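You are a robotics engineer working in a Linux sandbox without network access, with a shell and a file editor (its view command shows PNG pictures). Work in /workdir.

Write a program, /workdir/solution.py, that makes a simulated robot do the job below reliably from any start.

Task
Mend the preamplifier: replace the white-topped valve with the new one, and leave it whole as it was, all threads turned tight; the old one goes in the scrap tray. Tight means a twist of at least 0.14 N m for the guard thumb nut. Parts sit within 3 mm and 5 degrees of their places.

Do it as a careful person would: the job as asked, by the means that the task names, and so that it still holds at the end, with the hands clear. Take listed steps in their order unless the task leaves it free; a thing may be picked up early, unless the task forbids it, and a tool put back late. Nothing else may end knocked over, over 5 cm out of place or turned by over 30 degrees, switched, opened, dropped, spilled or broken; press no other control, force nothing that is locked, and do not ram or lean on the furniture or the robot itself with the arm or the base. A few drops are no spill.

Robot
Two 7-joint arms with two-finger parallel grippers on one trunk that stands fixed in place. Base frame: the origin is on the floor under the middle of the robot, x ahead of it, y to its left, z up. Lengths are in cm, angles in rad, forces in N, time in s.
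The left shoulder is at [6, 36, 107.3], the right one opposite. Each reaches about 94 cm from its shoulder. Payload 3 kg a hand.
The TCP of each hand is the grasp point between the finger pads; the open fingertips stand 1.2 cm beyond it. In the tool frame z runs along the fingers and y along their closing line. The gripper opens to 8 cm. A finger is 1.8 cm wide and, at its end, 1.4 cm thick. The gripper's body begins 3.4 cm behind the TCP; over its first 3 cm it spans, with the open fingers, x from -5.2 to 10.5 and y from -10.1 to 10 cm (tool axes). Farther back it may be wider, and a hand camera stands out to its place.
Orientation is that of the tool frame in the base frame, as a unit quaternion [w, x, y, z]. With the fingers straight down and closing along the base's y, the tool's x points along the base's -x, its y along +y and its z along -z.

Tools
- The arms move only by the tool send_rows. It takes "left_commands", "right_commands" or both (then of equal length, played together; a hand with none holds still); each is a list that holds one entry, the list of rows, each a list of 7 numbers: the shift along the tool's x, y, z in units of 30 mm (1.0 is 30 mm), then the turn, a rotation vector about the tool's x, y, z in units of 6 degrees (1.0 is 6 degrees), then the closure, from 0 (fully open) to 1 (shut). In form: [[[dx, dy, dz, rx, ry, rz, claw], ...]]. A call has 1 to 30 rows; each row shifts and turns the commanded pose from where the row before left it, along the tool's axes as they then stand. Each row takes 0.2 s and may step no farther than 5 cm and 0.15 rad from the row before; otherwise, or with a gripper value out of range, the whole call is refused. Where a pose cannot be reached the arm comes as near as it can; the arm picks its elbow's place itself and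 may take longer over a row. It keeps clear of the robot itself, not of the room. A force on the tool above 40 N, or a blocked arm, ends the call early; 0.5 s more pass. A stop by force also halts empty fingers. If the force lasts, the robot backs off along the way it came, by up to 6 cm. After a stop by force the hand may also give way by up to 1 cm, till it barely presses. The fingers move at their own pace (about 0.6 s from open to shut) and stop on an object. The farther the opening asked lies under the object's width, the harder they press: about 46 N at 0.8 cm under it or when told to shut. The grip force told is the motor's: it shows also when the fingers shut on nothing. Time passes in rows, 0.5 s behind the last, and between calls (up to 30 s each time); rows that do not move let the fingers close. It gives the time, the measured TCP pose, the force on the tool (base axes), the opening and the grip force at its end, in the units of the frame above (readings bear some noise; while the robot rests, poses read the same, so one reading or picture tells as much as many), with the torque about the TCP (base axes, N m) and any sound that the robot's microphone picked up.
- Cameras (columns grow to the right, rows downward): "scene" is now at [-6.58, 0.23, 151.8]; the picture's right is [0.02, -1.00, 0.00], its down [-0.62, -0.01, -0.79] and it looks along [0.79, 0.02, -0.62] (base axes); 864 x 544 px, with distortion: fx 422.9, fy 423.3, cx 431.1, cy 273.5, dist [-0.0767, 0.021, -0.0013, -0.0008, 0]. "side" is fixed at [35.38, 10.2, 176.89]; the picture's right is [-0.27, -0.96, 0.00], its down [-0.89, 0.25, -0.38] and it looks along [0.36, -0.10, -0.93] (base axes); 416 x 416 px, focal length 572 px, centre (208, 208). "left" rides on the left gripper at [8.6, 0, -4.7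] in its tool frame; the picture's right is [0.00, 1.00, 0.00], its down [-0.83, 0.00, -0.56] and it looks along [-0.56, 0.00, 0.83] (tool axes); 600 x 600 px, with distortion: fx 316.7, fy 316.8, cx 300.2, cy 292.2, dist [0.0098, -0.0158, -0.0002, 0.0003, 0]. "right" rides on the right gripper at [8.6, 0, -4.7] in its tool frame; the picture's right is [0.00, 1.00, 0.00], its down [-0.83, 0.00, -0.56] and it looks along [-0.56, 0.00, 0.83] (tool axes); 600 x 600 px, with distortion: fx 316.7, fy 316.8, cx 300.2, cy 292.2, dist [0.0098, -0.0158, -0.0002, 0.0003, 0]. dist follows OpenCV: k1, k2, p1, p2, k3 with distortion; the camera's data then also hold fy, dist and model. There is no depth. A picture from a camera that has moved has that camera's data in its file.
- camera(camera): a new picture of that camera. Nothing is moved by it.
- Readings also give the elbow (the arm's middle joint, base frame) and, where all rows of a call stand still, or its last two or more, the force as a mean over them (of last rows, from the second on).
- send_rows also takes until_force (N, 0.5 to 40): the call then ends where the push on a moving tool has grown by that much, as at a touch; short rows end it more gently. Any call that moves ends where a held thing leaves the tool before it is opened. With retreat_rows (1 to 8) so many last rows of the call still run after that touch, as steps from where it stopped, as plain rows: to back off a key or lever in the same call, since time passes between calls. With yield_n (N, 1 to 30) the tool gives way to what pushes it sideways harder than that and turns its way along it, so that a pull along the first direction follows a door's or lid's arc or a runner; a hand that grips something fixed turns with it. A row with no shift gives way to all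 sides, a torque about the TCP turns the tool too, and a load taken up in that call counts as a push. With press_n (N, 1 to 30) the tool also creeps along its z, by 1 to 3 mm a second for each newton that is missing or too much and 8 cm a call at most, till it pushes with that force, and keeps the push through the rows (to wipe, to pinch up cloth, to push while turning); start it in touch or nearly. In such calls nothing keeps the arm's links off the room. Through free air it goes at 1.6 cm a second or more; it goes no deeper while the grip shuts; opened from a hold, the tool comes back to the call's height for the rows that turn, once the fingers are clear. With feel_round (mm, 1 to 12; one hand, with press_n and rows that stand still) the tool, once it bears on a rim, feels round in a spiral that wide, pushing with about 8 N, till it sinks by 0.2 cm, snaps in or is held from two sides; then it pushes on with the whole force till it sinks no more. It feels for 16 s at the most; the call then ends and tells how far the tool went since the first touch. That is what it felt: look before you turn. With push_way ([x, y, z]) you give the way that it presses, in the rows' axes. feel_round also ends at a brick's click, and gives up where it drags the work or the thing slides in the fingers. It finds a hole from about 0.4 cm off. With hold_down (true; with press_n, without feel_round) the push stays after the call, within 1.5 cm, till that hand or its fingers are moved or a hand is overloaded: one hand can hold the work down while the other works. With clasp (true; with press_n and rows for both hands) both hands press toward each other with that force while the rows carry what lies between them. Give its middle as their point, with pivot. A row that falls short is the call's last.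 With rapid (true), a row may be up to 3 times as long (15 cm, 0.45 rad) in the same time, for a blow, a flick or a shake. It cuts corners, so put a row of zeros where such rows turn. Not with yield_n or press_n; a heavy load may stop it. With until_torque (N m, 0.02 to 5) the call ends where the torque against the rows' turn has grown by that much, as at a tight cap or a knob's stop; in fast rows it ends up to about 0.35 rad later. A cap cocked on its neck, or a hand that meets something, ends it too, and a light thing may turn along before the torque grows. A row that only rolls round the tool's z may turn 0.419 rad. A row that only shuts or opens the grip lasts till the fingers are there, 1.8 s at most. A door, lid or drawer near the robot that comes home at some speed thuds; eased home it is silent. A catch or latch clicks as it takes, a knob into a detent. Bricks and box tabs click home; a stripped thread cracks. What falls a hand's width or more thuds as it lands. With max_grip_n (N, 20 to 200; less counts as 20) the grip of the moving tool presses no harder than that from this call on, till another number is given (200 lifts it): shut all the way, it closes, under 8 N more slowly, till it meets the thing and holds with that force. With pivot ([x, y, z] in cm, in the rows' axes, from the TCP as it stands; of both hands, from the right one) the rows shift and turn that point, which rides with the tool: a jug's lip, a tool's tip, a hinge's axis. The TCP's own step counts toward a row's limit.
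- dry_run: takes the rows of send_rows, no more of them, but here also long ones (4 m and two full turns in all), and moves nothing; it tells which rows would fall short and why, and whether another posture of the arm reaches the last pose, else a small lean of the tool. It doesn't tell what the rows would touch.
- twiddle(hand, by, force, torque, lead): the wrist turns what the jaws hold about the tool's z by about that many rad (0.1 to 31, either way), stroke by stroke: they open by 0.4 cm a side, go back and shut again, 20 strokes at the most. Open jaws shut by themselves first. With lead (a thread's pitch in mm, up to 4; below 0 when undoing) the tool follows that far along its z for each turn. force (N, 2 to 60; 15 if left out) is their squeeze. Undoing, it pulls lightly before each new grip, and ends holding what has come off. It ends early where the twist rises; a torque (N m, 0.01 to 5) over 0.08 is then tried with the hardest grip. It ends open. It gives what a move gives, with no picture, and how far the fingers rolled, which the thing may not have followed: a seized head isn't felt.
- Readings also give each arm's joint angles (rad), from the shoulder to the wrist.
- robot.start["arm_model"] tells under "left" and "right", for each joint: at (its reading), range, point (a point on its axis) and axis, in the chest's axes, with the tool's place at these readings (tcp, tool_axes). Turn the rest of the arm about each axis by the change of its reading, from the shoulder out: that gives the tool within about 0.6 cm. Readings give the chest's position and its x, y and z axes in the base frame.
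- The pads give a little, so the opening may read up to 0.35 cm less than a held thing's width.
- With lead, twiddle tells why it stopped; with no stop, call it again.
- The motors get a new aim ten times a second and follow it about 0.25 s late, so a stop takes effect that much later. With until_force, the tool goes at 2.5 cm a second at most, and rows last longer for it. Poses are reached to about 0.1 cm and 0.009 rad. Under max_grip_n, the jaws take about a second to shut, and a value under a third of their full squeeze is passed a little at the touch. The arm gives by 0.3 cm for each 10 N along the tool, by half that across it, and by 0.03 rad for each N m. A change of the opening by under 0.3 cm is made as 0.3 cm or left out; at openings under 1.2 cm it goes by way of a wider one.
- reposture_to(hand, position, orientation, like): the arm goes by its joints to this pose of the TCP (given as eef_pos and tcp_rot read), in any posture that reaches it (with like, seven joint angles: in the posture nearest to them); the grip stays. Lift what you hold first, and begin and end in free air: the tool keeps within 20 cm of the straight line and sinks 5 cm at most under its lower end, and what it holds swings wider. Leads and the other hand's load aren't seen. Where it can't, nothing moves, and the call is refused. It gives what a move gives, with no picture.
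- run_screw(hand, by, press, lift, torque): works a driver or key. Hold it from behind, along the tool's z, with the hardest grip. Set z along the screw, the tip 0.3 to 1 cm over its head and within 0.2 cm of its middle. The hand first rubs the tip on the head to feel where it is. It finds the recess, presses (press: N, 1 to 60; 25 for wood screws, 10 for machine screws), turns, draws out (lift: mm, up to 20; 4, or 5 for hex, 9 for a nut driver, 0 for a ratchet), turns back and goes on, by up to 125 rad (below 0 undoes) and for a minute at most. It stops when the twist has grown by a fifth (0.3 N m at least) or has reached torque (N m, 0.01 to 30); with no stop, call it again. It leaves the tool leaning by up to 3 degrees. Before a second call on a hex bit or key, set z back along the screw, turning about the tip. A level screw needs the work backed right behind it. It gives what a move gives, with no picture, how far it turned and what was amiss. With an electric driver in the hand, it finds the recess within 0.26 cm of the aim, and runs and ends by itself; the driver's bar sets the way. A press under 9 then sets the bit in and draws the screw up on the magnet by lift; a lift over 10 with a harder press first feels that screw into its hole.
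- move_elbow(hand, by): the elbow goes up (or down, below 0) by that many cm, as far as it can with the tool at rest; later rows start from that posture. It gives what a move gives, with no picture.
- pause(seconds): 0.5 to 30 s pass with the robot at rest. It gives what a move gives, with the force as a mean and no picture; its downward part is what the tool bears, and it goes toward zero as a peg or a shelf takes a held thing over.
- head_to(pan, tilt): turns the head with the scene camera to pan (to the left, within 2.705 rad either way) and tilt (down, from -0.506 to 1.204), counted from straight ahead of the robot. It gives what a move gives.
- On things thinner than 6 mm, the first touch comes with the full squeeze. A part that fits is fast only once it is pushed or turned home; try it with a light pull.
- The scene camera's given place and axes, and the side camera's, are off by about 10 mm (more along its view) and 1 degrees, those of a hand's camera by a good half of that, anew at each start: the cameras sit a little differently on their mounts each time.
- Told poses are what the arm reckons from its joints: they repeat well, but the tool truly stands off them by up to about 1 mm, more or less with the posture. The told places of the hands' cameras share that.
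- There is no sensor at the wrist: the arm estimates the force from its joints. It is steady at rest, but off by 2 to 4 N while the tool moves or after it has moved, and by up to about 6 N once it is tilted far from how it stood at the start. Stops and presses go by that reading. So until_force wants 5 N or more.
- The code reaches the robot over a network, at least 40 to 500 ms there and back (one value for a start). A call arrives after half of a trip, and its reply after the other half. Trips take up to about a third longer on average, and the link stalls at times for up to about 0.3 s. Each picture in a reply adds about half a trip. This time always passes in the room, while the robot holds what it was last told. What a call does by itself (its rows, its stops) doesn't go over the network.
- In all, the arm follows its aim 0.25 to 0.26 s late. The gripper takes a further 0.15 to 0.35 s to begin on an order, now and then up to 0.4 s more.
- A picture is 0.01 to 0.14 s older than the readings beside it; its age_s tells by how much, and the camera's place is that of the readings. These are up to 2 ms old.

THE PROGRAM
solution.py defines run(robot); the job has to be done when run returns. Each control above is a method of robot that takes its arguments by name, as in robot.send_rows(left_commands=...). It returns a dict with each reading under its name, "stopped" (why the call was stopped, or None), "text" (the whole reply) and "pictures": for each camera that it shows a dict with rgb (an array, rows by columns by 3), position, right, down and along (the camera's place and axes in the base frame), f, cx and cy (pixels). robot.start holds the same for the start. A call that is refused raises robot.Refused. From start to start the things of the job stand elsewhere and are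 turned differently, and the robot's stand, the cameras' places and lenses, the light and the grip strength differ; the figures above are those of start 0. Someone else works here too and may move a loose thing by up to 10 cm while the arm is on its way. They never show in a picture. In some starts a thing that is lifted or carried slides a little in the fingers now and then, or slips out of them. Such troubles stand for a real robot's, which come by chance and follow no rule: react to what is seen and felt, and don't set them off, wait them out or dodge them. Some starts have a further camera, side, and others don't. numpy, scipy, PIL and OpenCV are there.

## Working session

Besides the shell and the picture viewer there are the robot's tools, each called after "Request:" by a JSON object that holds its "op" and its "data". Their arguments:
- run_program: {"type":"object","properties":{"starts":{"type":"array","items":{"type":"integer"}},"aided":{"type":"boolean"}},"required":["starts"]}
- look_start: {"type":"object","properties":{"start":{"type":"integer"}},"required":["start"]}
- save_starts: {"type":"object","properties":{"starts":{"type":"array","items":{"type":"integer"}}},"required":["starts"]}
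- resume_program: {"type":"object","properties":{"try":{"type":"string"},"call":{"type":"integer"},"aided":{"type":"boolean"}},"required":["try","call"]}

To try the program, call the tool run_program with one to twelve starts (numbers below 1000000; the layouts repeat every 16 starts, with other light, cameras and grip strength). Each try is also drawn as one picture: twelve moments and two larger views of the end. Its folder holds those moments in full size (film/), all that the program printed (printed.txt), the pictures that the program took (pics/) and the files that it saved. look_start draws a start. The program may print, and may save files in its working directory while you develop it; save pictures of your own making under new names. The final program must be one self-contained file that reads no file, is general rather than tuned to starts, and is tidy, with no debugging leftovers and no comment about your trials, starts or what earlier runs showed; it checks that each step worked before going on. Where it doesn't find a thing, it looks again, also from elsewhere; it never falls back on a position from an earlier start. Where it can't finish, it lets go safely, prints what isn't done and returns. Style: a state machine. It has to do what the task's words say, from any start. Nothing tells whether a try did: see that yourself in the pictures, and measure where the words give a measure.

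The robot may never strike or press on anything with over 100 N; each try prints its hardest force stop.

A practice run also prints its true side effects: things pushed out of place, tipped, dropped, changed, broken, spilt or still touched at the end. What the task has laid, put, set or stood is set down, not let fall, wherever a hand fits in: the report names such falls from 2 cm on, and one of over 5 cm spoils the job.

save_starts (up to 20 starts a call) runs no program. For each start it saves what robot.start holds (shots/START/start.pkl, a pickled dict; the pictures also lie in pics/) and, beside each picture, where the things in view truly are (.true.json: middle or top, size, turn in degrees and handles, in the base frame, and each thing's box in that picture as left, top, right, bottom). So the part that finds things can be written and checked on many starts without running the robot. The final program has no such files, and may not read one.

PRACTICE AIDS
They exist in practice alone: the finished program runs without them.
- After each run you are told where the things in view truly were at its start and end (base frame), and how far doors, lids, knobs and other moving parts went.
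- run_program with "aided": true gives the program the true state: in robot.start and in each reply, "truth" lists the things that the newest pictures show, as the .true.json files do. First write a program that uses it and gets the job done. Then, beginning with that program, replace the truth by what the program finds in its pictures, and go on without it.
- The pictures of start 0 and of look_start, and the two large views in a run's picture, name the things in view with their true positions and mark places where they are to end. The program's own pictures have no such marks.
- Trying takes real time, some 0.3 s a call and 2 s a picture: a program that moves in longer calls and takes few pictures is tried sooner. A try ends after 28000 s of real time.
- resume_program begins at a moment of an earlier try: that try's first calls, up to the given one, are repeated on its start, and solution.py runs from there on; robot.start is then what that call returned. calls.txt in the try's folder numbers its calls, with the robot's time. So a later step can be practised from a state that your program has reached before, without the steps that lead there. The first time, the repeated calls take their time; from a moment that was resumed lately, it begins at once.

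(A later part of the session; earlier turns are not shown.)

View /tmp/m0.png

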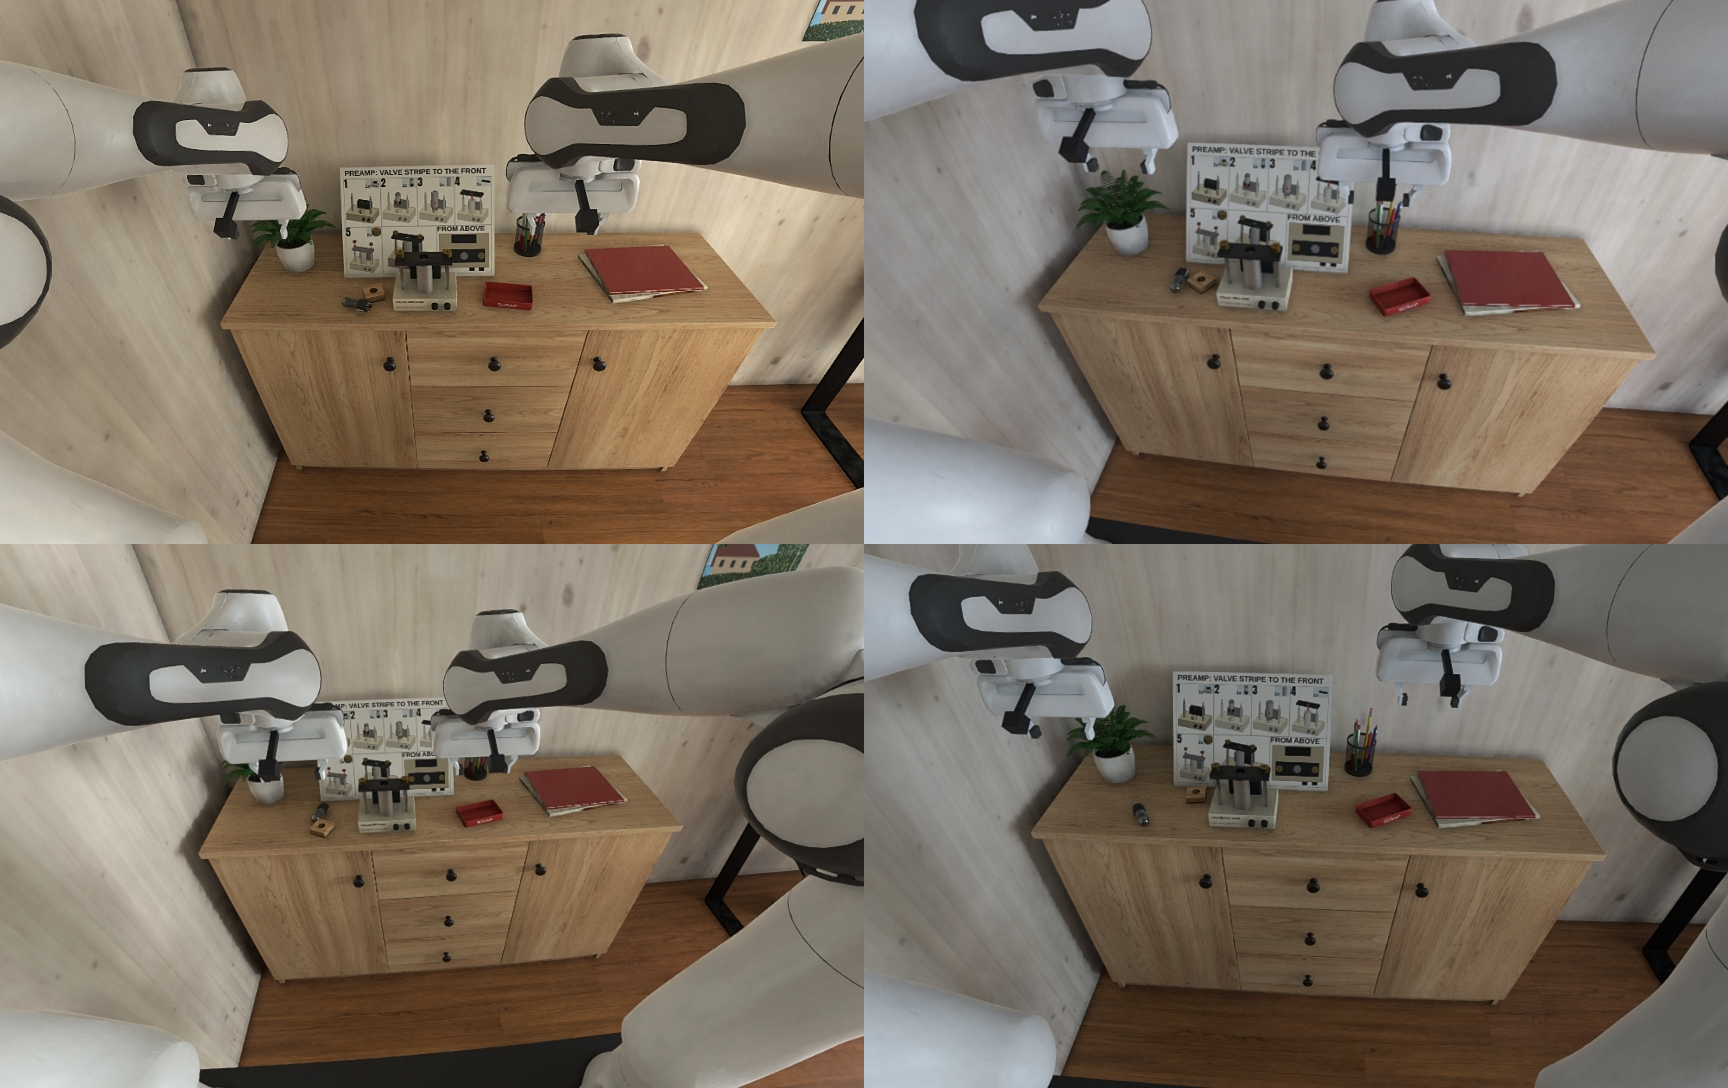

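View /tmp/m1.png

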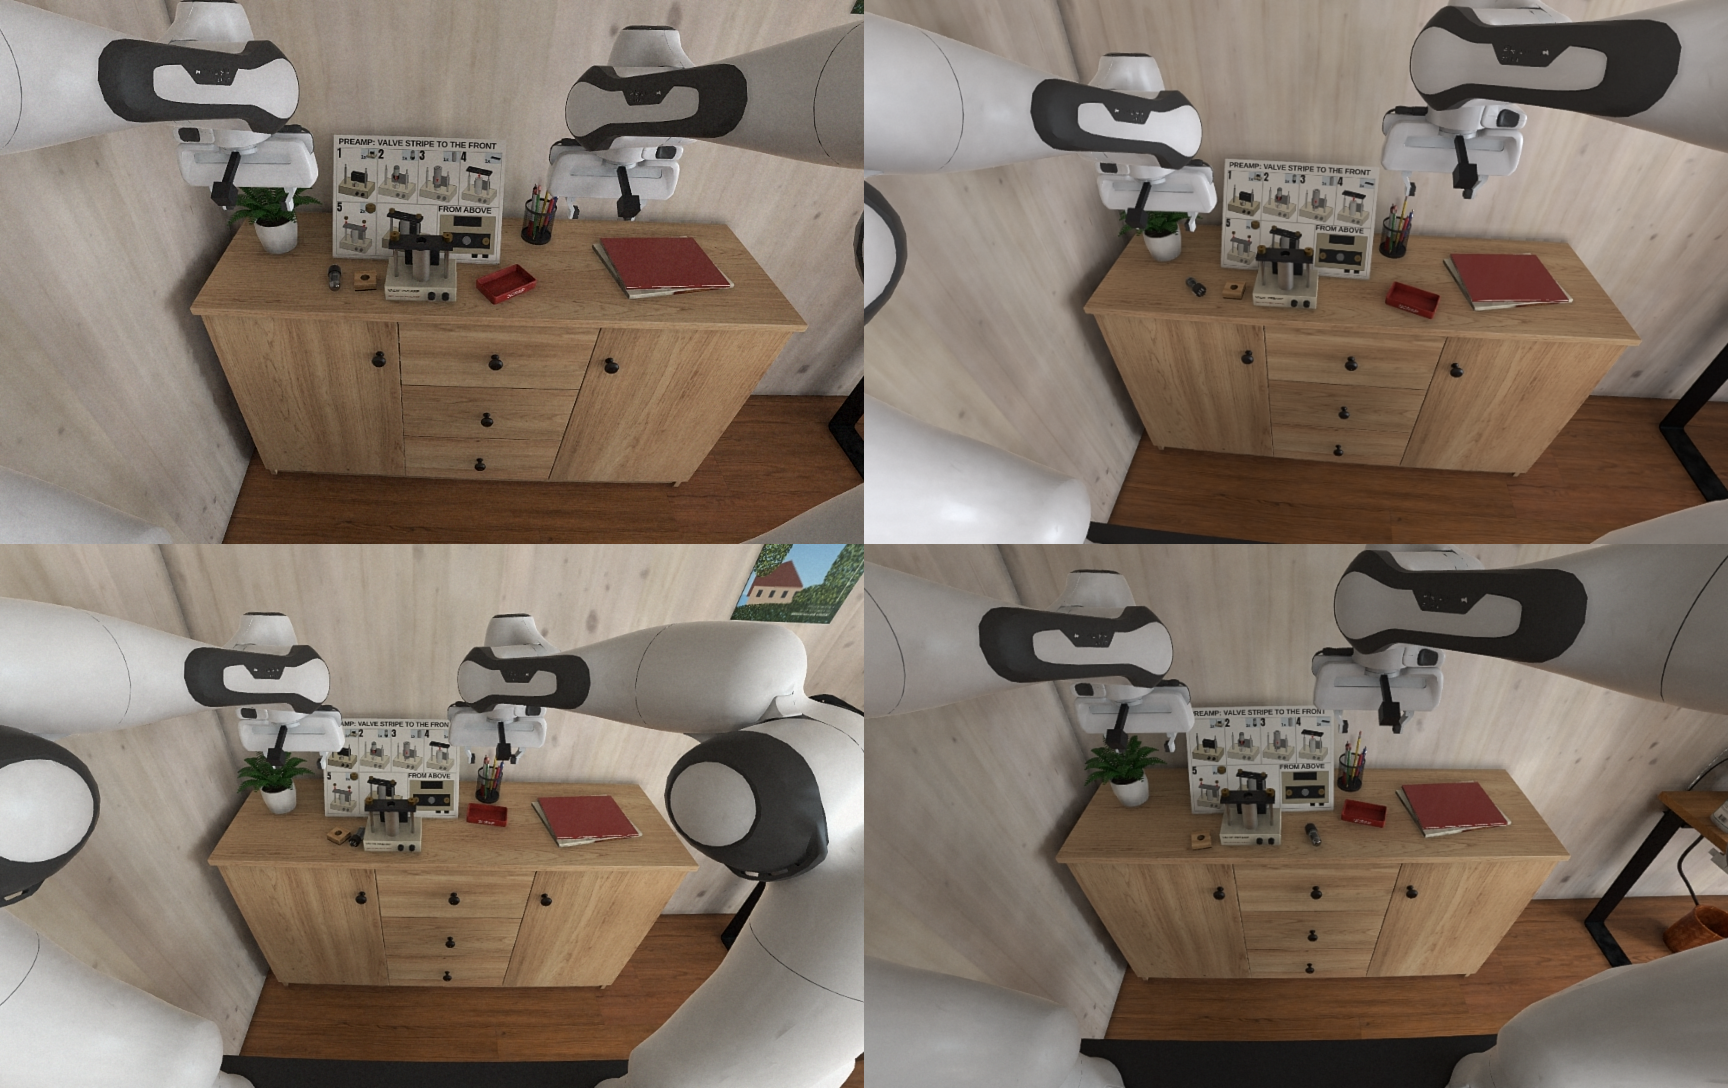

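View /tmp/m2.png

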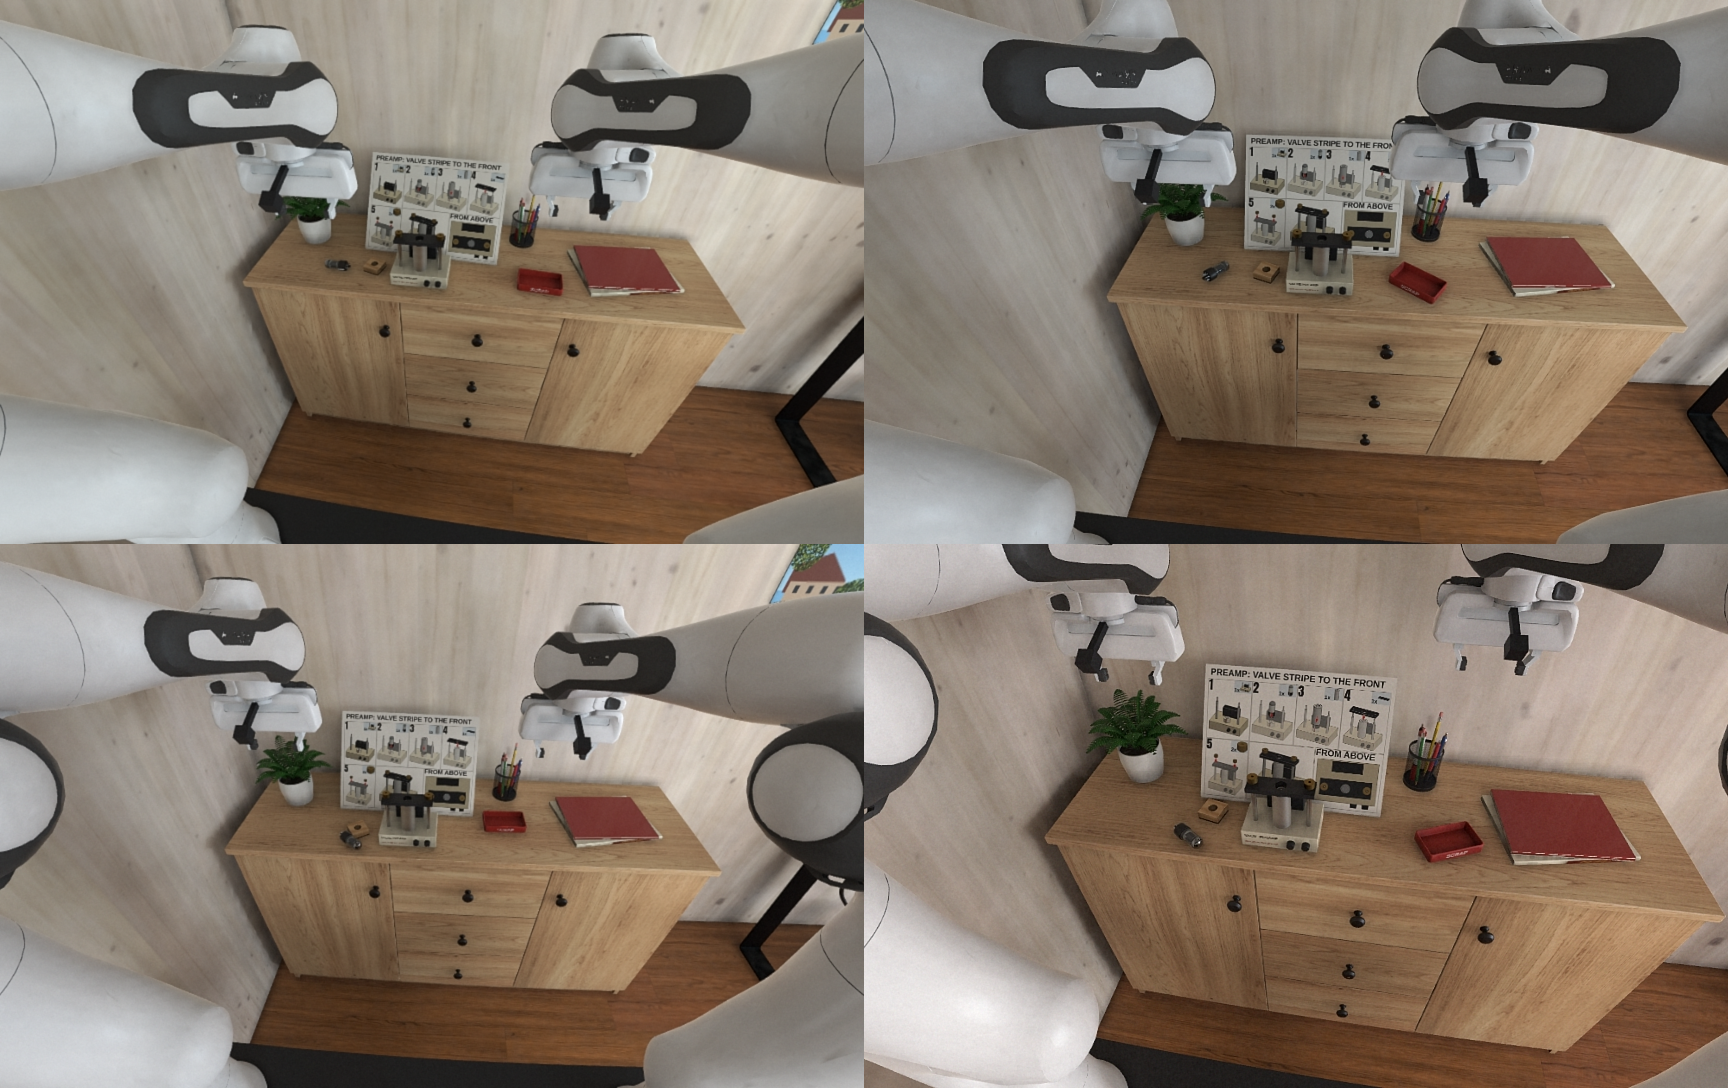

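```bash
mkdir -p /workdir/dev && cd /workdir && cat > dev/lib0.py <<'E'
import numpy as np, time, os, sys
from scipy.spatial.transform import Rotation as Rot
DOWN=np.array([[-1.,0,0],[0,1,0],[0,0,-1]])
def Rz(a): return Rot.from_euler('z',a,degrees=True).as_matrix()
def Ry(a): return Rot.from_euler('y',a,degrees=True).as_matrix()
def Rx(a): return Rot.from_euler('x',a,degrees=True).as_matrix()
def q2R(q): return Rot.from_quat([q[1],q[2],q[3],q[0]]).as_matrix()
def R2q(R):
    q=Rot.from_matrix(R).as_quat(); return [float(q[3]),float(q[0]),float(q[1]),float(q[2])]
class Bot:
    def __init__(s,robot):
        s.r=robot; s.last=dict(robot.start); s.claw={h:(0. if robot.start[h+'_finger_gap']>7.8 else 1.) for h in('left','right')}
    def upd(s,rep,tag=''):
        for k,v in rep.items(): s.last[k]=v
        return rep
    def pose(s,h): return np.array(s.last[h+'_eef_pos'],float),q2R(s.last[h+'_tcp_rot'])
    def show(s,h,tag=''):
        L=s.last; p,R=s.pose(h)
        print(f"[{tag}] t={L['time_s']} p={p} rv={np.round(np.degrees(Rot.from_matrix(R@DOWN.T).as_rotvec()),1)} F={L[h+'_ft_force']} M={L[h+'_moment']} gap={L[h+'_finger_gap']} gf={L[h+'_grip_force']} q={L[h+'_joint angles']} stop={L['stopped']}")
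    def rows(s,h,p1,R1=None,claw=None,step=3.5,astep=0.13,p0=None,R0=None):
        if p0 is None: p0,R0=s.pose(h)
        if R1 is None: R1=R0
        if claw is None: claw=s.claw[h]
        d=np.array(p1,float)-p0; rv=Rot.from_matrix(R0.T@R1).as_rotvec()
        n=int(max(1,np.ceil(np.linalg.norm(d)/step),np.ceil(np.linalg.norm(rv)/astep)))
        out=[]
        for i in range(n):
            R=R0@Rot.from_rotvec(rv*i/n).as_matrix()
            out.append([*map(float,R.T@d/n/3),*map(float,np.degrees(rv/n)/6),float(claw)])
        return out
    def send(s,h,rows,**k):
        for i in range(0,len(rows),30):
            rep=s.upd(s.r.send_rows(**{h+'_commands':[rows[i:i+30]]},**k))
            s.claw[h]=rows[min(i+29,len(rows)-1)][6]
            if rep['stopped']: break
        return rep
    def move(s,h,p1,R1=None,claw=None,step=3.5,astep=0.13,tag='',**k):
        rep=s.send(h,s.rows(h,p1,R1,claw,step,astep),**k); s.show(h,tag); return rep
    def grip(s,h,claw,n=1,**k):
        rep=s.send(h,[[0,0,0,0,0,0,float(claw)]]*n,**k); s.show(h,'grip'); return rep
    def cam(s,c): 
        rep=s.upd(s.r.camera(camera=c)); return rep['pictures'][c]
E
cat dev/lib0.py > solution.py; cat >> solution.py <<'E'
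def run(robot):
    print(os.getcwd(), os.listdir('.'), os.path.exists('/workdir/dev/lib0.py'))
    b=Bot(robot)
    print([k for k in dir(robot) if not k.startswith('_')])
    rep=b.move('right',[54,-30,116],DOWN)
    print(rep['text']); print(list(rep), list(rep['pictures']))
    # card
    rep=b.move('left',[70,12,110],Ry(-35)@DOWN); b.cam('left')
    rep=b.move('left',[78,14,106],Ry(-35)@DOWN); b.cam('left')
    rep=b.move('left',[78,0,106],Ry(-35)@DOWN); b.cam('left')
    rep=b.move('left',[76.1,5,101],DOWN); b.cam('left')
    rep=b.move('left',[82,5,103],DOWN); b.cam('left')
    rep=b.move('left',[82,22,103],DOWN); b.cam('left')
    rep=b.move('left',[74,22,90],DOWN); b.cam('left')
    rep=b.move('left',[74,22,103],DOWN)
    rep=b.move('left',[62,5,103],DOWN)
    rep=b.move('left',[66,5,90],Ry(-25)@DOWN); b.cam('left')
    print(rep['text'])
E
```

```text
(no output)
```

Request:
{"op": "run_program", "data": {"starts": [0], "aided": true}}

```text
start 0: the program ran to its end; ended at 20 s after 19 calls; force stops 0; side effects: none; picture: runs/002_start0/film.png
truly, at the start (base frame, cm): guard plate middle [76.1, 5.0, 93.9], turned -90.0 degrees; valve middle [73.6, 22.3, 81.5], turned 145.0 degrees; valve shield middle [76.1, 5.0, 88.8], turned -90.0 degrees; guard thumb nut middle [76.1, 10.6, 95.1], turned -90.0 degrees; guard thumb nut middle [76.1, -0.6, 95.1], turned -90.0 degrees; white-topped valve middle [76.1, 5.0, 88.7], turned -90.0 degrees; scrap tray top [77.2, -16.3, 80.4], turned -98.0 degrees; valve holder middle [78.5, 18.8, 81.0], turned -71.0 degrees; scrap tray middle [77.2, -16.3, 81.2], turned -98.0 degrees; fern middle [93.0, 43.0, 91.9], turned -90.0 degrees
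truly, at the end (base frame, cm): guard plate middle [76.1, 5.0, 93.9], turned -90.0 degrees; valve middle [73.6, 22.3, 81.5], turned 145.0 degrees; valve shield middle [76.1, 5.0, 88.8], turned -90.0 degrees; guard thumb nut middle [76.1, 10.6, 95.1], turned -90.0 degrees; guard thumb nut middle [76.1, -0.6, 95.1], turned -90.0 degrees; white-topped valve middle [76.1, 5.0, 88.7], turned -90.0 degrees; scrap tray top [77.2, -16.3, 80.4], turned -98.0 degrees; valve preamplifier middle [77.3, 5.0, 87.7], turned -90.0 degrees; valve holder middle [78.5, 18.8, 81.0], turned -71.0 degrees; scrap tray middle [77.2, -16.3, 81.2], turned -98.0 degrees; preamplifier leaflet middle [96.2, 7.4, 93.3], turned -89.0 degrees; top sideboard drawer middle [82.2, -13.0, 63.0], slid to 0.0 (shut 0.0, open 30.8); pencil middle [97.3, -23.4, 88.9], turned -29.0 degrees; pen middle [97.6, -26.5, 87.5], turned 29.0 degrees; marker pen middle [100.3, -23.3, 87.1], turned 17.0 degrees
truly, parts that move: top sideboard drawer slides from 0 (shut) to 308 (open) mm: 0 at the start, 0 to 0 on the way, 0 at the end
=[0.06, -0.08, 0.12] gap=8.01 gf=0.1 q=[0.237, 0.169, 0.134, 1.972, -0.515, 0.473, 0.763] stop=None
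[] t=6.3 p=[ 78.    13.89 106.03] rv=[  0. -35.   0.] F=[-2.6, -0.2, 1.6] M=[-0.05, -0.13, -0.14] gap=8.01 gf=0.1 q=[0.202, 0.415, 0.112, 1.73, -0.496, 0.454, 0.681] stop=None
[] t=7.8 p=[7.7970e+01 8.0000e-02 1.0593e+02] rv=[  0.2 -34.9   0.1] F=[-2.5, -0.3, 2.6] M=[0.08, -0.05, -0.12] gap=8.01 gf=0.1 q=[0.422, 0.595, 0.091, 1.428, -0.56, 0.642, 0.859] stop=None
[] t=9.6 p=[ 76.06   4.94 101.06] rv=[-0.2  0.2 -0.5] F=[-1.6, 0.2, -0.3] M=[-0.05, -0.11, 0.04] gap=8.01 gf=0.0 q=[0.271, 0.826, 0.257, 1.0, -0.188, 1.337, 0.485] stop=None
[] t=11.7 p=[ 78.76   4.99 101.84] rv=[ 0.1 -0.1  0. ] F=[-0.4, -0.3, 0.9] M=[-0.1, 0.01, 0.08] gap=8.01 gf=0.0 q=[0.347, 1.115, 0.209, 0.452, -0.19, 1.583, 0.438] stop=None
[] t=13.5 p=[ 82.08  21.95 103.03] rv=[-0.1  0.  -0.1] F=[-0.6, 0.4, -0.3] M=[-0.14, -0.11, -0.01] gap=8.01 gf=0.1 q=[0.113, 0.862, 0.136, 0.873, -0.103, 1.412, 0.216] stop=None
[] t=15.2 p=[74.02 22.1  90.02] rv=[ 0.1 -0.2  0. ] F=[-0.6, 0.0, 1.7] M=[-0.01, 0.02, 0.04] gap=8.01 gf=0.1 q=[0.087, 0.635, 0.136, 1.607, -0.106, 0.904, 0.264] stop=None
[] t=16.6 p=[ 73.99  21.96 102.96] rv=[ 0.   0.2 -0.1] F=[-0.5, -0.1, 1.5] M=[-0.17, -0.02, 0.05] gap=8.01 gf=0.0 q=[0.086, 0.494, 0.148, 1.487, -0.077, 1.169, 0.246] stop=None
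[] t=18.4 p=[ 62.1    4.96 103.01] rv=[0.2 0.  0.2] F=[0.8, 0.8, 0.6] M=[-0.2, 0.13, 0.01] gap=8.01 gf=0.1 q=[0.291, 0.325, 0.241, 1.751, -0.091, 1.079, 0.565] stop=None
[] t=20.0 p=[66.05  4.94 90.03] rv=[ -0.2 -25.    0.2] F=[-1.6, -0.6, 2.2] M=[-0.06, -0.14, -0.12] gap=8.01 gf=0.0 q=[0.447, 0.485, 0.021, 1.976, -0.611, 0.346, 1.011] stop=None
time_s: 20.0
left_eef_pos: [66.05, 4.94, 90.03]
left_tcp_rot: [0.216, -0.002, 0.976, -0.002]
left_ft_force: [-1.6, -0.6, 2.2]
left_moment: [-0.06, -0.14, -0.12]
left_finger_gap: 8.01
left_grip_force: 0.0
left_joint angles: [0.447, 0.485, 0.021, 1.976, -0.611, 0.346, 1.011]
left_elbow: [25.8, 26.3, 131.4]
right_eef_pos: [54.0, -29.99, 115.99]
right_tcp_rot: [-0.001, 0.0, 1.0, 0.0]
right_ft_force: [0.4, 0.3, -0.7]
right_moment: [-0.05, 0.01, 0.04]
right_finger_gap: 8.01
right_grip_force: 0.0
right_joint angles: [0.141, -0.241, -0.014, 2.107, -0.003, 1.279, 0.129]
right_elbow: [6.52, -36.1, 140.0]
left joints allow a turn about the tool's z of: [4.887, -2.094]
chest position: [0.03, 0.0, 107.31]
chest axes: [[1.0, 0.0, -0.0001], [0.0, 1.0, -0.0001], [0.0001, 0.0001, 1.0]]
head pan, tilt: [0.023, 0.663]
```

```bash
cd /workdir/runs/002_start0; ls . pics; head -c 3500 printed.txt; cat calls.txt
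```

```text
.:
calls.txt
film
film.png
pics
printed.txt
solution.py

pics:
000_left.json
000_left.png
000_right.json
000_right.png
000_scene.json
000_scene.png
000_side.json
000_side.png
003_left.json
003_left.png
006_left.json
006_left.png
008_left.json
008_left.png
010_left.json
010_left.png
013_left.json
013_left.png
015_left.json
015_left.png
017_left.json
017_left.png
022_left.json
022_left.png
/workdir/runs/002_start0 ['.link', 'solution.py', 'printed.txt', 'pics'] True
['Refused', 'start']
[] t=1.2 p=[ 53.97 -29.98 116.02] rv=[0.1 0.1 0. ] F=[0.0, 1.4, 0.5] M=[-0.13, -0.03, -0.04] gap=8.01 gf=0.1 q=[0.141, -0.243, -0.016, 2.107, -0.002, 1.278, 0.126] stop=None
time_s: 1.2
left_eef_pos: [58.99, 34.84, 112.25]
left_tcp_rot: [0.0, 0.0, 1.0, 0.0]
left_ft_force: [0.1, -0.6, 0.7]
left_moment: [-0.03, 0.04, 0.05]
left_finger_gap: 8.01
left_grip_force: 0.0
left_joint angles: [0.03, -0.087, -0.007, 2.035, -0.002, 1.194, 0.023]
left_elbow: [11.49, 35.89, 139.48]
right_eef_pos: [53.97, -29.98, 116.02]
right_tcp_rot: [-0.001, 0.0, 1.0, 0.001]
right_ft_force: [0.0, 1.4, 0.5]
right_moment: [-0.13, -0.03, -0.04]
right_finger_gap: 8.01
right_grip_force: 0.1
right_joint angles: [0.141, -0.243, -0.016, 2.107, -0.002, 1.278, 0.126]
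right_elbow: [6.39, -36.11, 139.99]
right joints allow a turn about the tool's z of: [1.92, -3.84]
chest position: [0.02, 0.01, 107.31]
chest axes: [[1.0, 0.0, 0.0], [0.0, 1.0, -0.0002], [0.0, 0.0002, 1.0]]
head pan, tilt: [0.023, 0.663]
['stopped', 'text', 'time_s', 'left_eef_pos', 'left_tcp_rot', 'left_ft_force', 'left_moment', 'left_finger_gap', 'left_grip_force', 'left_joint angles', 'left_elbow', 'right_eef_pos', 'right_tcp_rot', 'right_ft_force', 'right_moment', 'right_finger_gap', 'right_grip_force', 'right_joint angles', 'right_elbow', "right joints allow a turn about the tool's z of", 'chest position', 'chest axes', 'head pan, tilt', 'truth', 'pictures'] []
[] t=4.2 p=[ 70.01  12.05 110.02] rv=[ -0.1 -35.    0.1] F=[-2.0, -1.9, 2.4] M=[0.06, -0.08, 0.12] gap=8.01 gf=0.1 q=[0.237, 0.169, 0.134, 1.972, -0.515, 0.473, 0.763] stop=None
[] t=6.3 p=[ 78.    13.89 106.03] rv=[  0. -35.   0.] F=[-2.6, -0.2, 1.6] M=[-0.05, -0.13, -0.14] gap=8.01 gf=0.1 q=[0.202, 0.415, 0.112, 1.73, -0.496, 0.454, 0.681] stop=None
[] t=7.8 p=[7.7970e+01 8.0000e-02 1.0593e+02] rv=[  0.2 -34.9   0.1] F=[-2.5, -0.3, 2.6] M=[0.08, -0.05, -0.12] gap=8.01 gf=0.1 q=[0.422, 0.595, 0.091, 1.428, -0.56, 0.642, 0.859] stop=None
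[] t=9.6 p=[ 76.06   4.94 101.06] rv=[-0.2  0.2 -0.5] F=[-1.6, 0.2, -0.3] M=[-0.05, -0.11, 0.04] gap=8.01 gf=0.0 q=[0.271, 0.826, 0.257, 1.0, -0.188, 1.337, 0.485] stop=None
[] t=11.7 p=[ 78.76   4.99 101.84] rv=[ 0.1 -0.1  0. ] F=[-0.4, -0.3, 0.9] M=[-0.1, 0.01, 0.08] gap=8.01 gf=0.0 q=[0.347, 1.115, 0.209, 0.452, -0.19, 1.583, 0.438] stop=None
[] t=13.5 p=[ 82.08  21.95 103.03] rv=[-0.1  0.  -0.1] F=[-0.6, 0.4, -0.3] M=[-0.14, -0.11, -0.01] gap=8.01 gf=0.1 q=[0.113, 0.862, 0.136, 0.873, -0.103, 1.412, 0.216] stop=None
[] t=15.2 p=[74.02 22.1  90.02] rv=[ 0.1 -0.2  0. ] F=[-0.6, 0.0, 1.7] M=[-0.01, 0.02, 0.04] gap=8.01 gf=0.1 q=[0.087, 0.635, 0.136, 1.607, -0.106, 0.904, 0.264] stop=None
[] t=16.6 p=[ 73.99  21.96 102.96] rv=[ 0.   0.2 -0.1] F=[-0.5, -0.1, 1.5] M=[-0.17, -0.02, 0.05] gap=8.01 gf=0.0 q=[0.086, 0.494, 0.148, 1.487, -0.077, 1.169, 0.246] stop=None
[] t=18.4 p=[ 62.1    4.96 103.01] rv=[0.2 0.  0.2] F=[0.8, 0.8, 0.6] M=[-0.2, 0.13, 0.01] gap=8.01 gf=0.1 q=[0.291, 0.325, 0.241, 1.751, -0.091, 1.079, 0.565] stop=None
[] t=20.0 p=[66.05  4.94 90.03] rv=[ -0.2 -25.    0.2] F=[-1.6, -0.6, 2.2] M=[-0.06, -0.14, -0.12] gap=8.01 gf=0.0 q=[0.447, 0.485, 0.021, 1.976, -0.611, 0.346, 1.011] stop=None
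time_s: 20.0
left_eef_pos: [66.05, 4.94, 90.03]
left_tcp_rot: [0.216, -0.002, 0.976, -0.002]
left_ft_force: [-1.6, -0.6, 2.2]
left_moment: [-0.06, -0.14, -0.12]
left_finger_gap: 8.01
left_grip_force: 0.0
left_joint angles1 1.2 s send_rows
2 4.2 s send_rows
3 4.3 s camera
4 6.3 s send_rows
5 6.4 s camera
6 7.8 s send_rows
7 7.8 s camera
8 9.6 s send_rows
9 9.7 s camera
10 11.7 s send_rows
11 11.8 s camera
12 13.5 s send_rows
13 13.6 s camera
14 15.2 s send_rows
15 15.2 s camera
16 16.6 s send_rows
17 18.4 s send_rows
18 20.0 s send_rows
19 20.0 s camera
```

```bash
cd /workdir; cat > dev/mont.py <<'E'
import sys
from PIL import Image, ImageDraw
# usage: mont.py out cols scale [crop l,t,r,b|-] files...
out,cols,sc,crop=sys.argv[1],int(sys.argv[2]),float(sys.argv[3]),sys.argv[4]
ims=[]
for f in sys.argv[5:]:
    im=Image.open(f).convert('RGB')
    if crop!='-': im=im.crop(tuple(map(int,crop.split(','))))
    im=im.resize((int(im.width*sc),int(im.height*sc)),Image.LANCZOS)
    ImageDraw.Draw(im).text((2,2),'/'.join(f.split('/')[-3::2]),fill=(255,255,0))
    ims.append(im)
w=max(i.width for i in ims);h=max(i.height for i in ims)
W=Image.new('RGB',(w*cols,h*((len(ims)+cols-1)//cols)))
for k,i in enumerate(ims): W.paste(i,((k%cols)*w,(k//cols)*h))
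W.save(out)
E
P=runs/002_start0/pics; python3 -c "
from PIL import Image
a=Image.open('$P/006_left.png').rotate(180).crop((50,50,600,500)).resize((1375,1125),Image.LANCZOS); a.save('/tmp/a.png')"
python3 dev/mont.py /tmp/b.png 3 1 - $P/008_left.png $P/010_left.png $P/013_left.png $P/015_left.png $P/017_left.png $P/022_left.png
```

```text
(no output)
```

View /tmp/a.png

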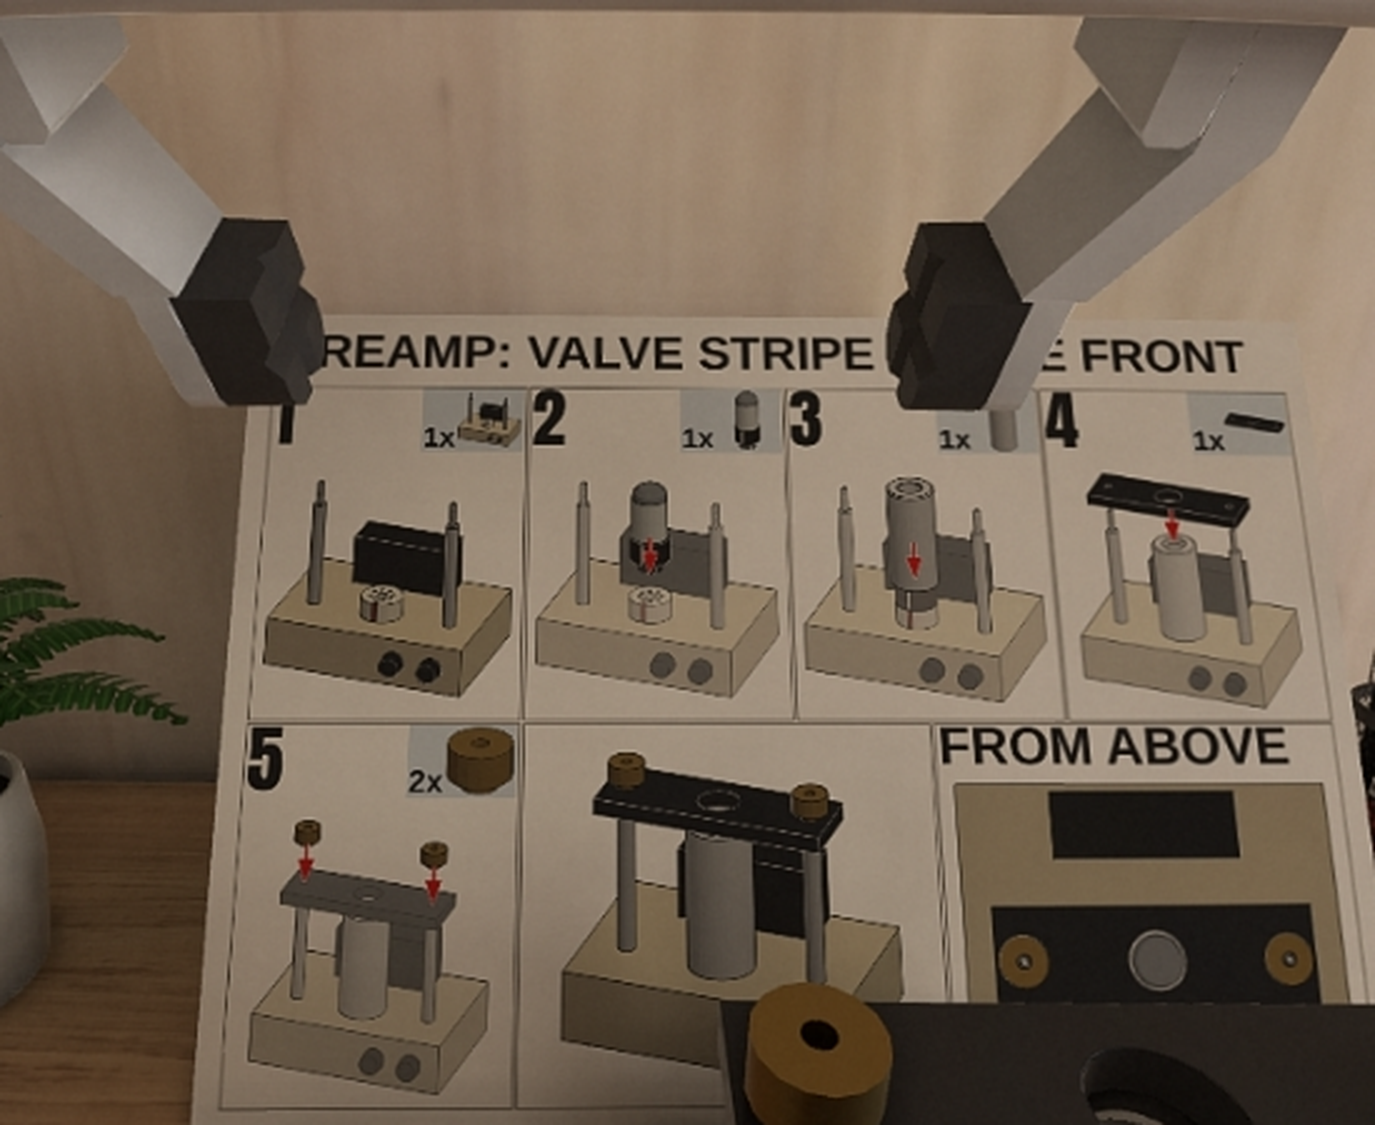

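View /tmp/b.png

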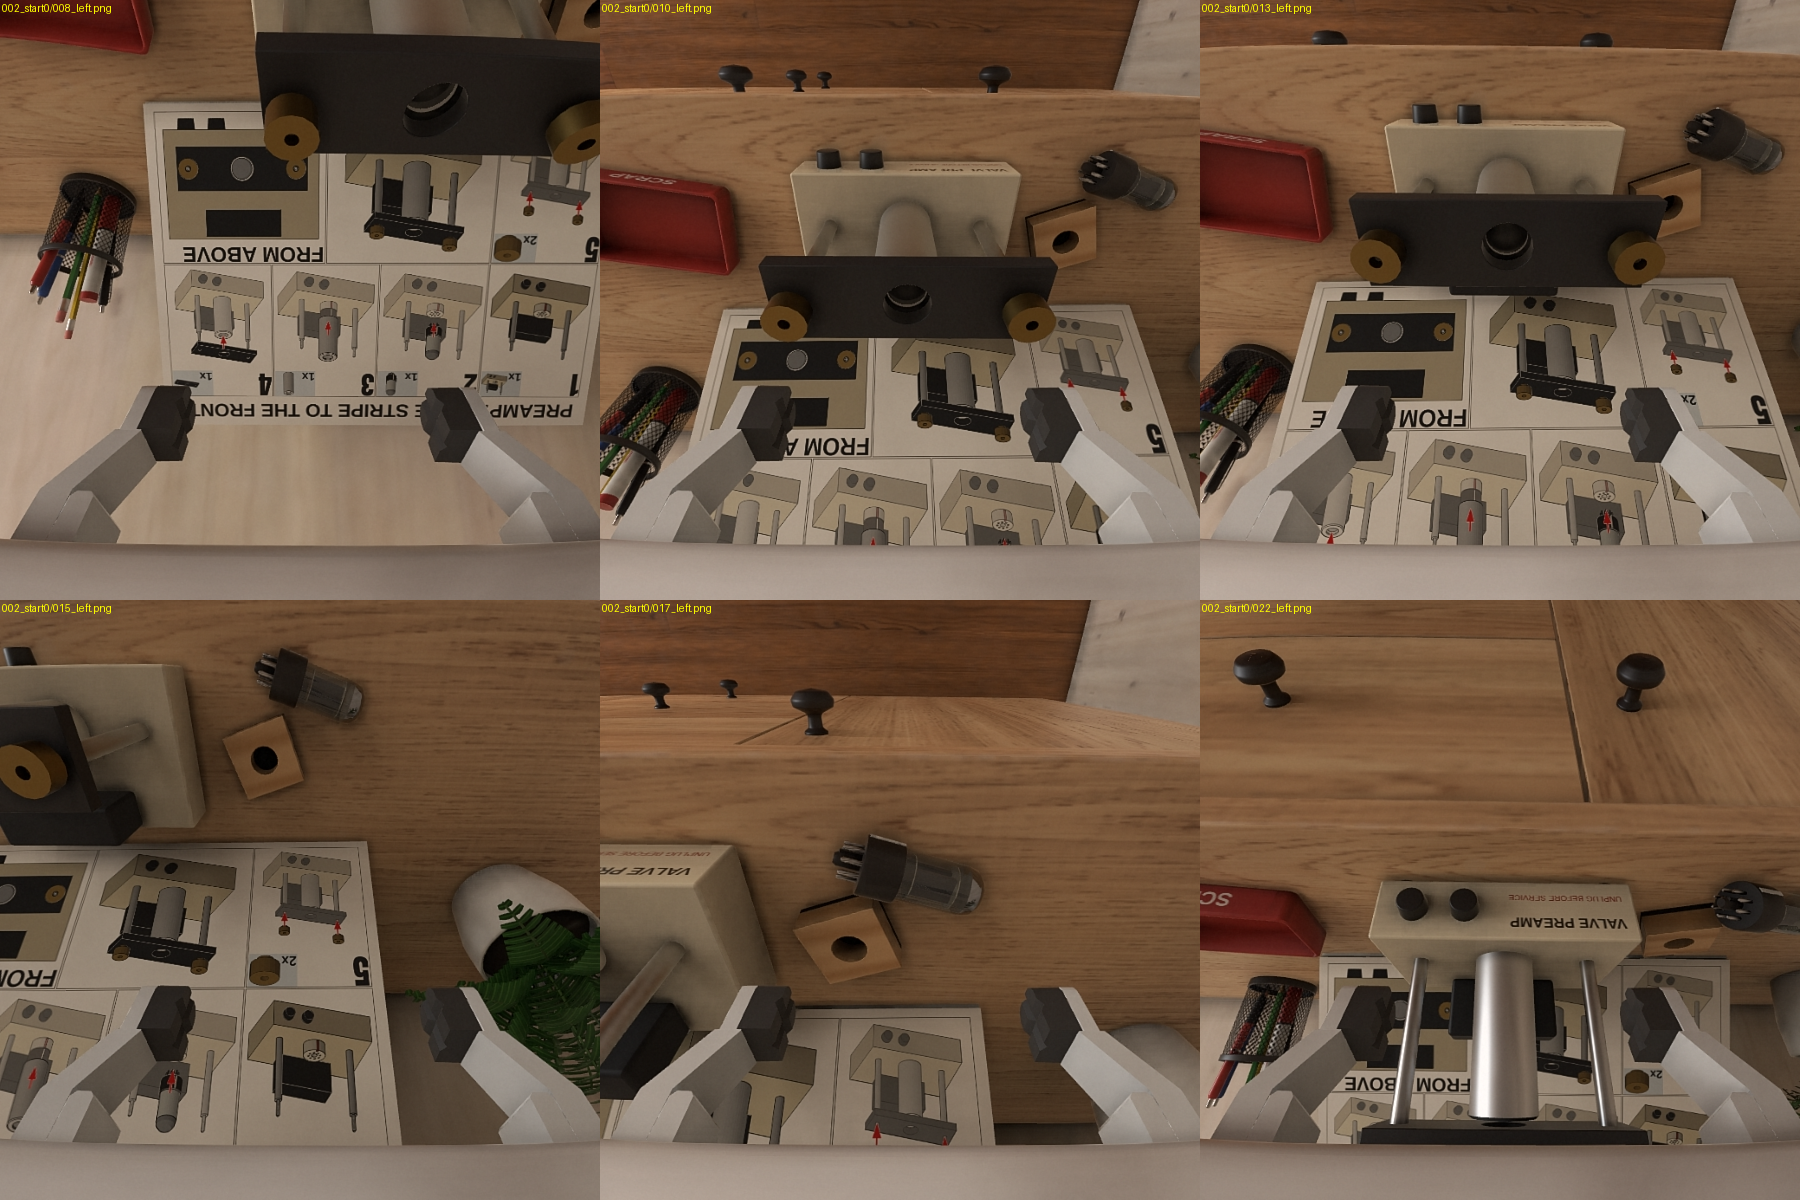

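```bash
cd /workdir; cat >> dev/lib0.py <<'E'
    def truth(s,names=None):
        for t in s.last.get('truth',[]):
            if 'centre' in t and (names is None or any(n in t['name'] for n in names)): print('    T',t['name'],t['centre'],t['yaw'],t['tilt'])
    def call(s,name,h,**k):
        rep=s.upd(getattr(s.r,name)(hand=h,**k)); s.show(h,name)
        print('   ',[l for l in rep['text'].split('\n') if not l.startswith(('left_','right_','chest','head','time_s','truth'))]); return rep
    def extra(s):
        print('   ',[l for l in s.last['text'].split('\n') if not l.startswith(('left_','right_','chest','head','time_s','truth'))])
E
cat > solution.py <<'E'
exec(open('/workdir/dev/lib0.py').read())
def run(robot):
    b=Bot(robot); h='left'
    b.move('right',[50,-35,116],DOWN)
    b.move(h,[71.1,15.6,103],DOWN,claw=0.55); b.cam(h)
    b.move(h,[71.1,15.6,95.85],DOWN,step=2); b.cam(h); b.truth(['nut'])
    b.grip(h,1,max_grip_n=20); b.cam(h); b.truth(['nut'])
    for i in range(5):
        b.call('twiddle',h,by=-6.28,lead=-1.5,force=20,torque=0.5); b.cam(h); b.truth(['nut'])
        if b.last[h+'_finger_gap']<2.2: break
E
```

```text
(no output)
```

Request:
{"op": "run_program", "data": {"starts": [5], "aided": true}}

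```text
start 5: the program ran to its end; ended at 181 s after 17 calls; force stops 0; side effects: none; picture: runs/003_start5/film.png
truly, at the start (base frame, cm): guard plate middle [71.1, 10.0, 93.9], turned -90.0 degrees; valve middle [71.8, 34.0, 81.5], turned 119.0 degrees; valve shield middle [71.1, 10.0, 88.8], turned -90.0 degrees; guard thumb nut middle [71.1, 15.6, 95.1], turned -90.0 degrees; guard thumb nut middle [71.1, 4.4, 95.1], turned -90.0 degrees; white-topped valve middle [71.1, 10.0, 88.7], turned -90.0 degrees; scrap tray top [71.9, -22.6, 80.4], turned -113.0 degrees; valve holder middle [72.1, 23.8, 81.0], turned -92.0 degrees; valve preamplifier middle [72.3, 10.0, 87.7], turned -90.0 degrees
truly, at the end (base frame, cm): guard plate middle [71.1, 10.0, 93.9], turned -90.0 degrees; valve middle [71.8, 34.0, 81.5], turned 119.0 degrees; valve shield middle [71.1, 10.0, 88.8], turned -90.0 degrees; guard thumb nut middle [71.1, 15.6, 95.5], turned -108.0 degrees; guard thumb nut middle [71.1, 4.4, 95.1], turned -90.0 degrees; white-topped valve middle [71.1, 10.0, 88.7], turned -90.0 degrees; scrap tray top [71.9, -22.6, 80.4], turned -113.0 degrees; valve preamplifier middle [72.3, 10.0, 87.7], turned -90.0 degrees; valve holder middle [72.1, 23.8, 81.0], turned -92.0 degrees; preamplifier leaflet middle [90.9, 8.4, 93.3], turned -93.0 degrees; fern middle [88.0, 48.0, 91.9], turned -90.0 degrees; pencil middle [92.3, -18.4, 88.9], turned -29.0 degrees; scrap tray middle [71.9, -22.6, 81.2], turned -113.0 degrees; top sideboard drawer middle [77.2, -8.0, 63.0], slid to 0.0 (shut 0.0, open 30.8); marker pen middle [95.3, -18.3, 87.1], turned 17.0 degrees; pen middle [92.6, -21.5, 87.5], turned 29.0 degrees
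truly, parts that move: top sideboard drawer slides from 0 (shut) to 308 (open) mm: 0 at the start, 0 to 0 on the way, 0 at the end
[] t=1.8 p=[ 49.99 -34.97 116.02] rv=[ 0.1 -0.1  0. ] F=[0.7, -0.8, 1.7] M=[0.33, 0.19, -0.07] gap=7.99 gf=0.0 q=[0.143, -0.379, -0.106, 2.236, -0.038, 1.283, 0.056] stop=None
[] t=4.0 p=[ 71.1   15.54 102.94] rv=[ 0.1  0.1 -0.1] F=[0.9, -0.3, -0.4] M=[-0.06, 0.18, -0.11] gap=3.62 gf=0.1 q=[0.168, 0.454, 0.166, 1.553, -0.08, 1.145, 0.349] stop=None
[] t=5.5 p=[71.08 15.54 96.  ] rv=[ 0.   0.  -0.1] F=[-0.1, -1.8, 1.3] M=[0.22, 0.02, -0.07] gap=3.62 gf=0.0 q=[0.173, 0.52, 0.157, 1.632, -0.093, 0.997, 0.358] stop=None
    T guard thumb nut [71.1, 15.6, 95.1] -90.0 0
    T guard thumb nut [71.1, 4.4, 95.1] -90.0 0
[grip] t=7.4 p=[71.08 15.56 95.97] rv=[ 0.   0.  -0.1] F=[0.0, -1.7, 1.1] M=[0.25, 0.02, -0.03] gap=2.05 gf=16.4 q=[0.173, 0.52, 0.157, 1.634, -0.093, 0.995, 0.358] stop=None
    T guard thumb nut [71.1, 15.6, 95.1] -90.0 0
    T guard thumb nut [71.1, 4.4, 95.1] -90.0 0
[twiddle] t=40.7 p=[71.07 15.56 96.03] rv=[ 0.1 -0.2  0. ] F=[-1.6, -1.0, -0.2] M=[0.11, -0.04, -0.1] gap=3.24 gf=0.1 q=[0.209, 0.517, 0.113, 1.635, -0.07, 0.991, 0.347] stop=None
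    ['fingers rolled: -6.283', 'strokes: 4']
    T guard thumb nut [71.1, 15.6, 95.2] -90.0 0
    T guard thumb nut [71.1, 4.4, 95.1] -90.0 0
[twiddle] t=76.6 p=[71.11 15.57 96.16] rv=[ 0.3 -0.3  0. ] F=[2.4, -1.3, 0.1] M=[0.01, 0.31, -0.09] gap=3.24 gf=0.1 q=[0.232, 0.515, 0.087, 1.632, -0.061, 0.995, 0.342] stop=None
    ['fingers rolled: -6.283', 'strokes: 4']
    T guard thumb nut [71.1, 15.6, 95.3] -91.0 0
    T guard thumb nut [71.1, 4.4, 95.1] -90.0 0
[twiddle] t=112.4 p=[71.15 15.57 96.28] rv=[ 0.7 -0.2  0.2] F=[1.1, -0.6, 1.8] M=[0.15, 0.11, -0.11] gap=3.24 gf=0.2 q=[0.246, 0.515, 0.072, 1.627, -0.058, 1.002, 0.342] stop=None
    ['fingers rolled: -6.283', 'strokes: 4']
    T guard thumb nut [71.1, 15.6, 95.4] -92.0 0
    T guard thumb nut [71.1, 4.4, 95.1] -90.0 0
[twiddle] t=146.8 p=[71.11 15.57 96.34] rv=[0.6 0.  0.5] F=[0.5, -2.0, 0.7] M=[0.14, 0.13, -0.15] gap=3.24 gf=0.1 q=[0.251, 0.515, 0.066, 1.625, -0.051, 1.007, 0.342] stop=None
    ['fingers rolled: -6.283', 'strokes: 4']
    T guard thumb nut [71.1, 15.6, 95.5] -94.0 0
    T guard thumb nut [71.1, 4.4, 95.1] -90.0 0
[twiddle] t=181.2 p=[71.05 15.56 96.42] rv=[0.5 0.2 0.1] F=[1.8, -0.5, 1.0] M=[0.01, 0.31, -0.11] gap=3.27 gf=0.0 q=[0.251, 0.513, 0.065, 1.625, -0.047, 1.011, 0.335] stop=None
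    ['fingers rolled: -6.283', 'strokes: 4']
    T guard thumb nut [71.1, 15.6, 95.5] -108.0 0
    T guard thumb nut [71.1, 4.4, 95.1] -90.0 0
```

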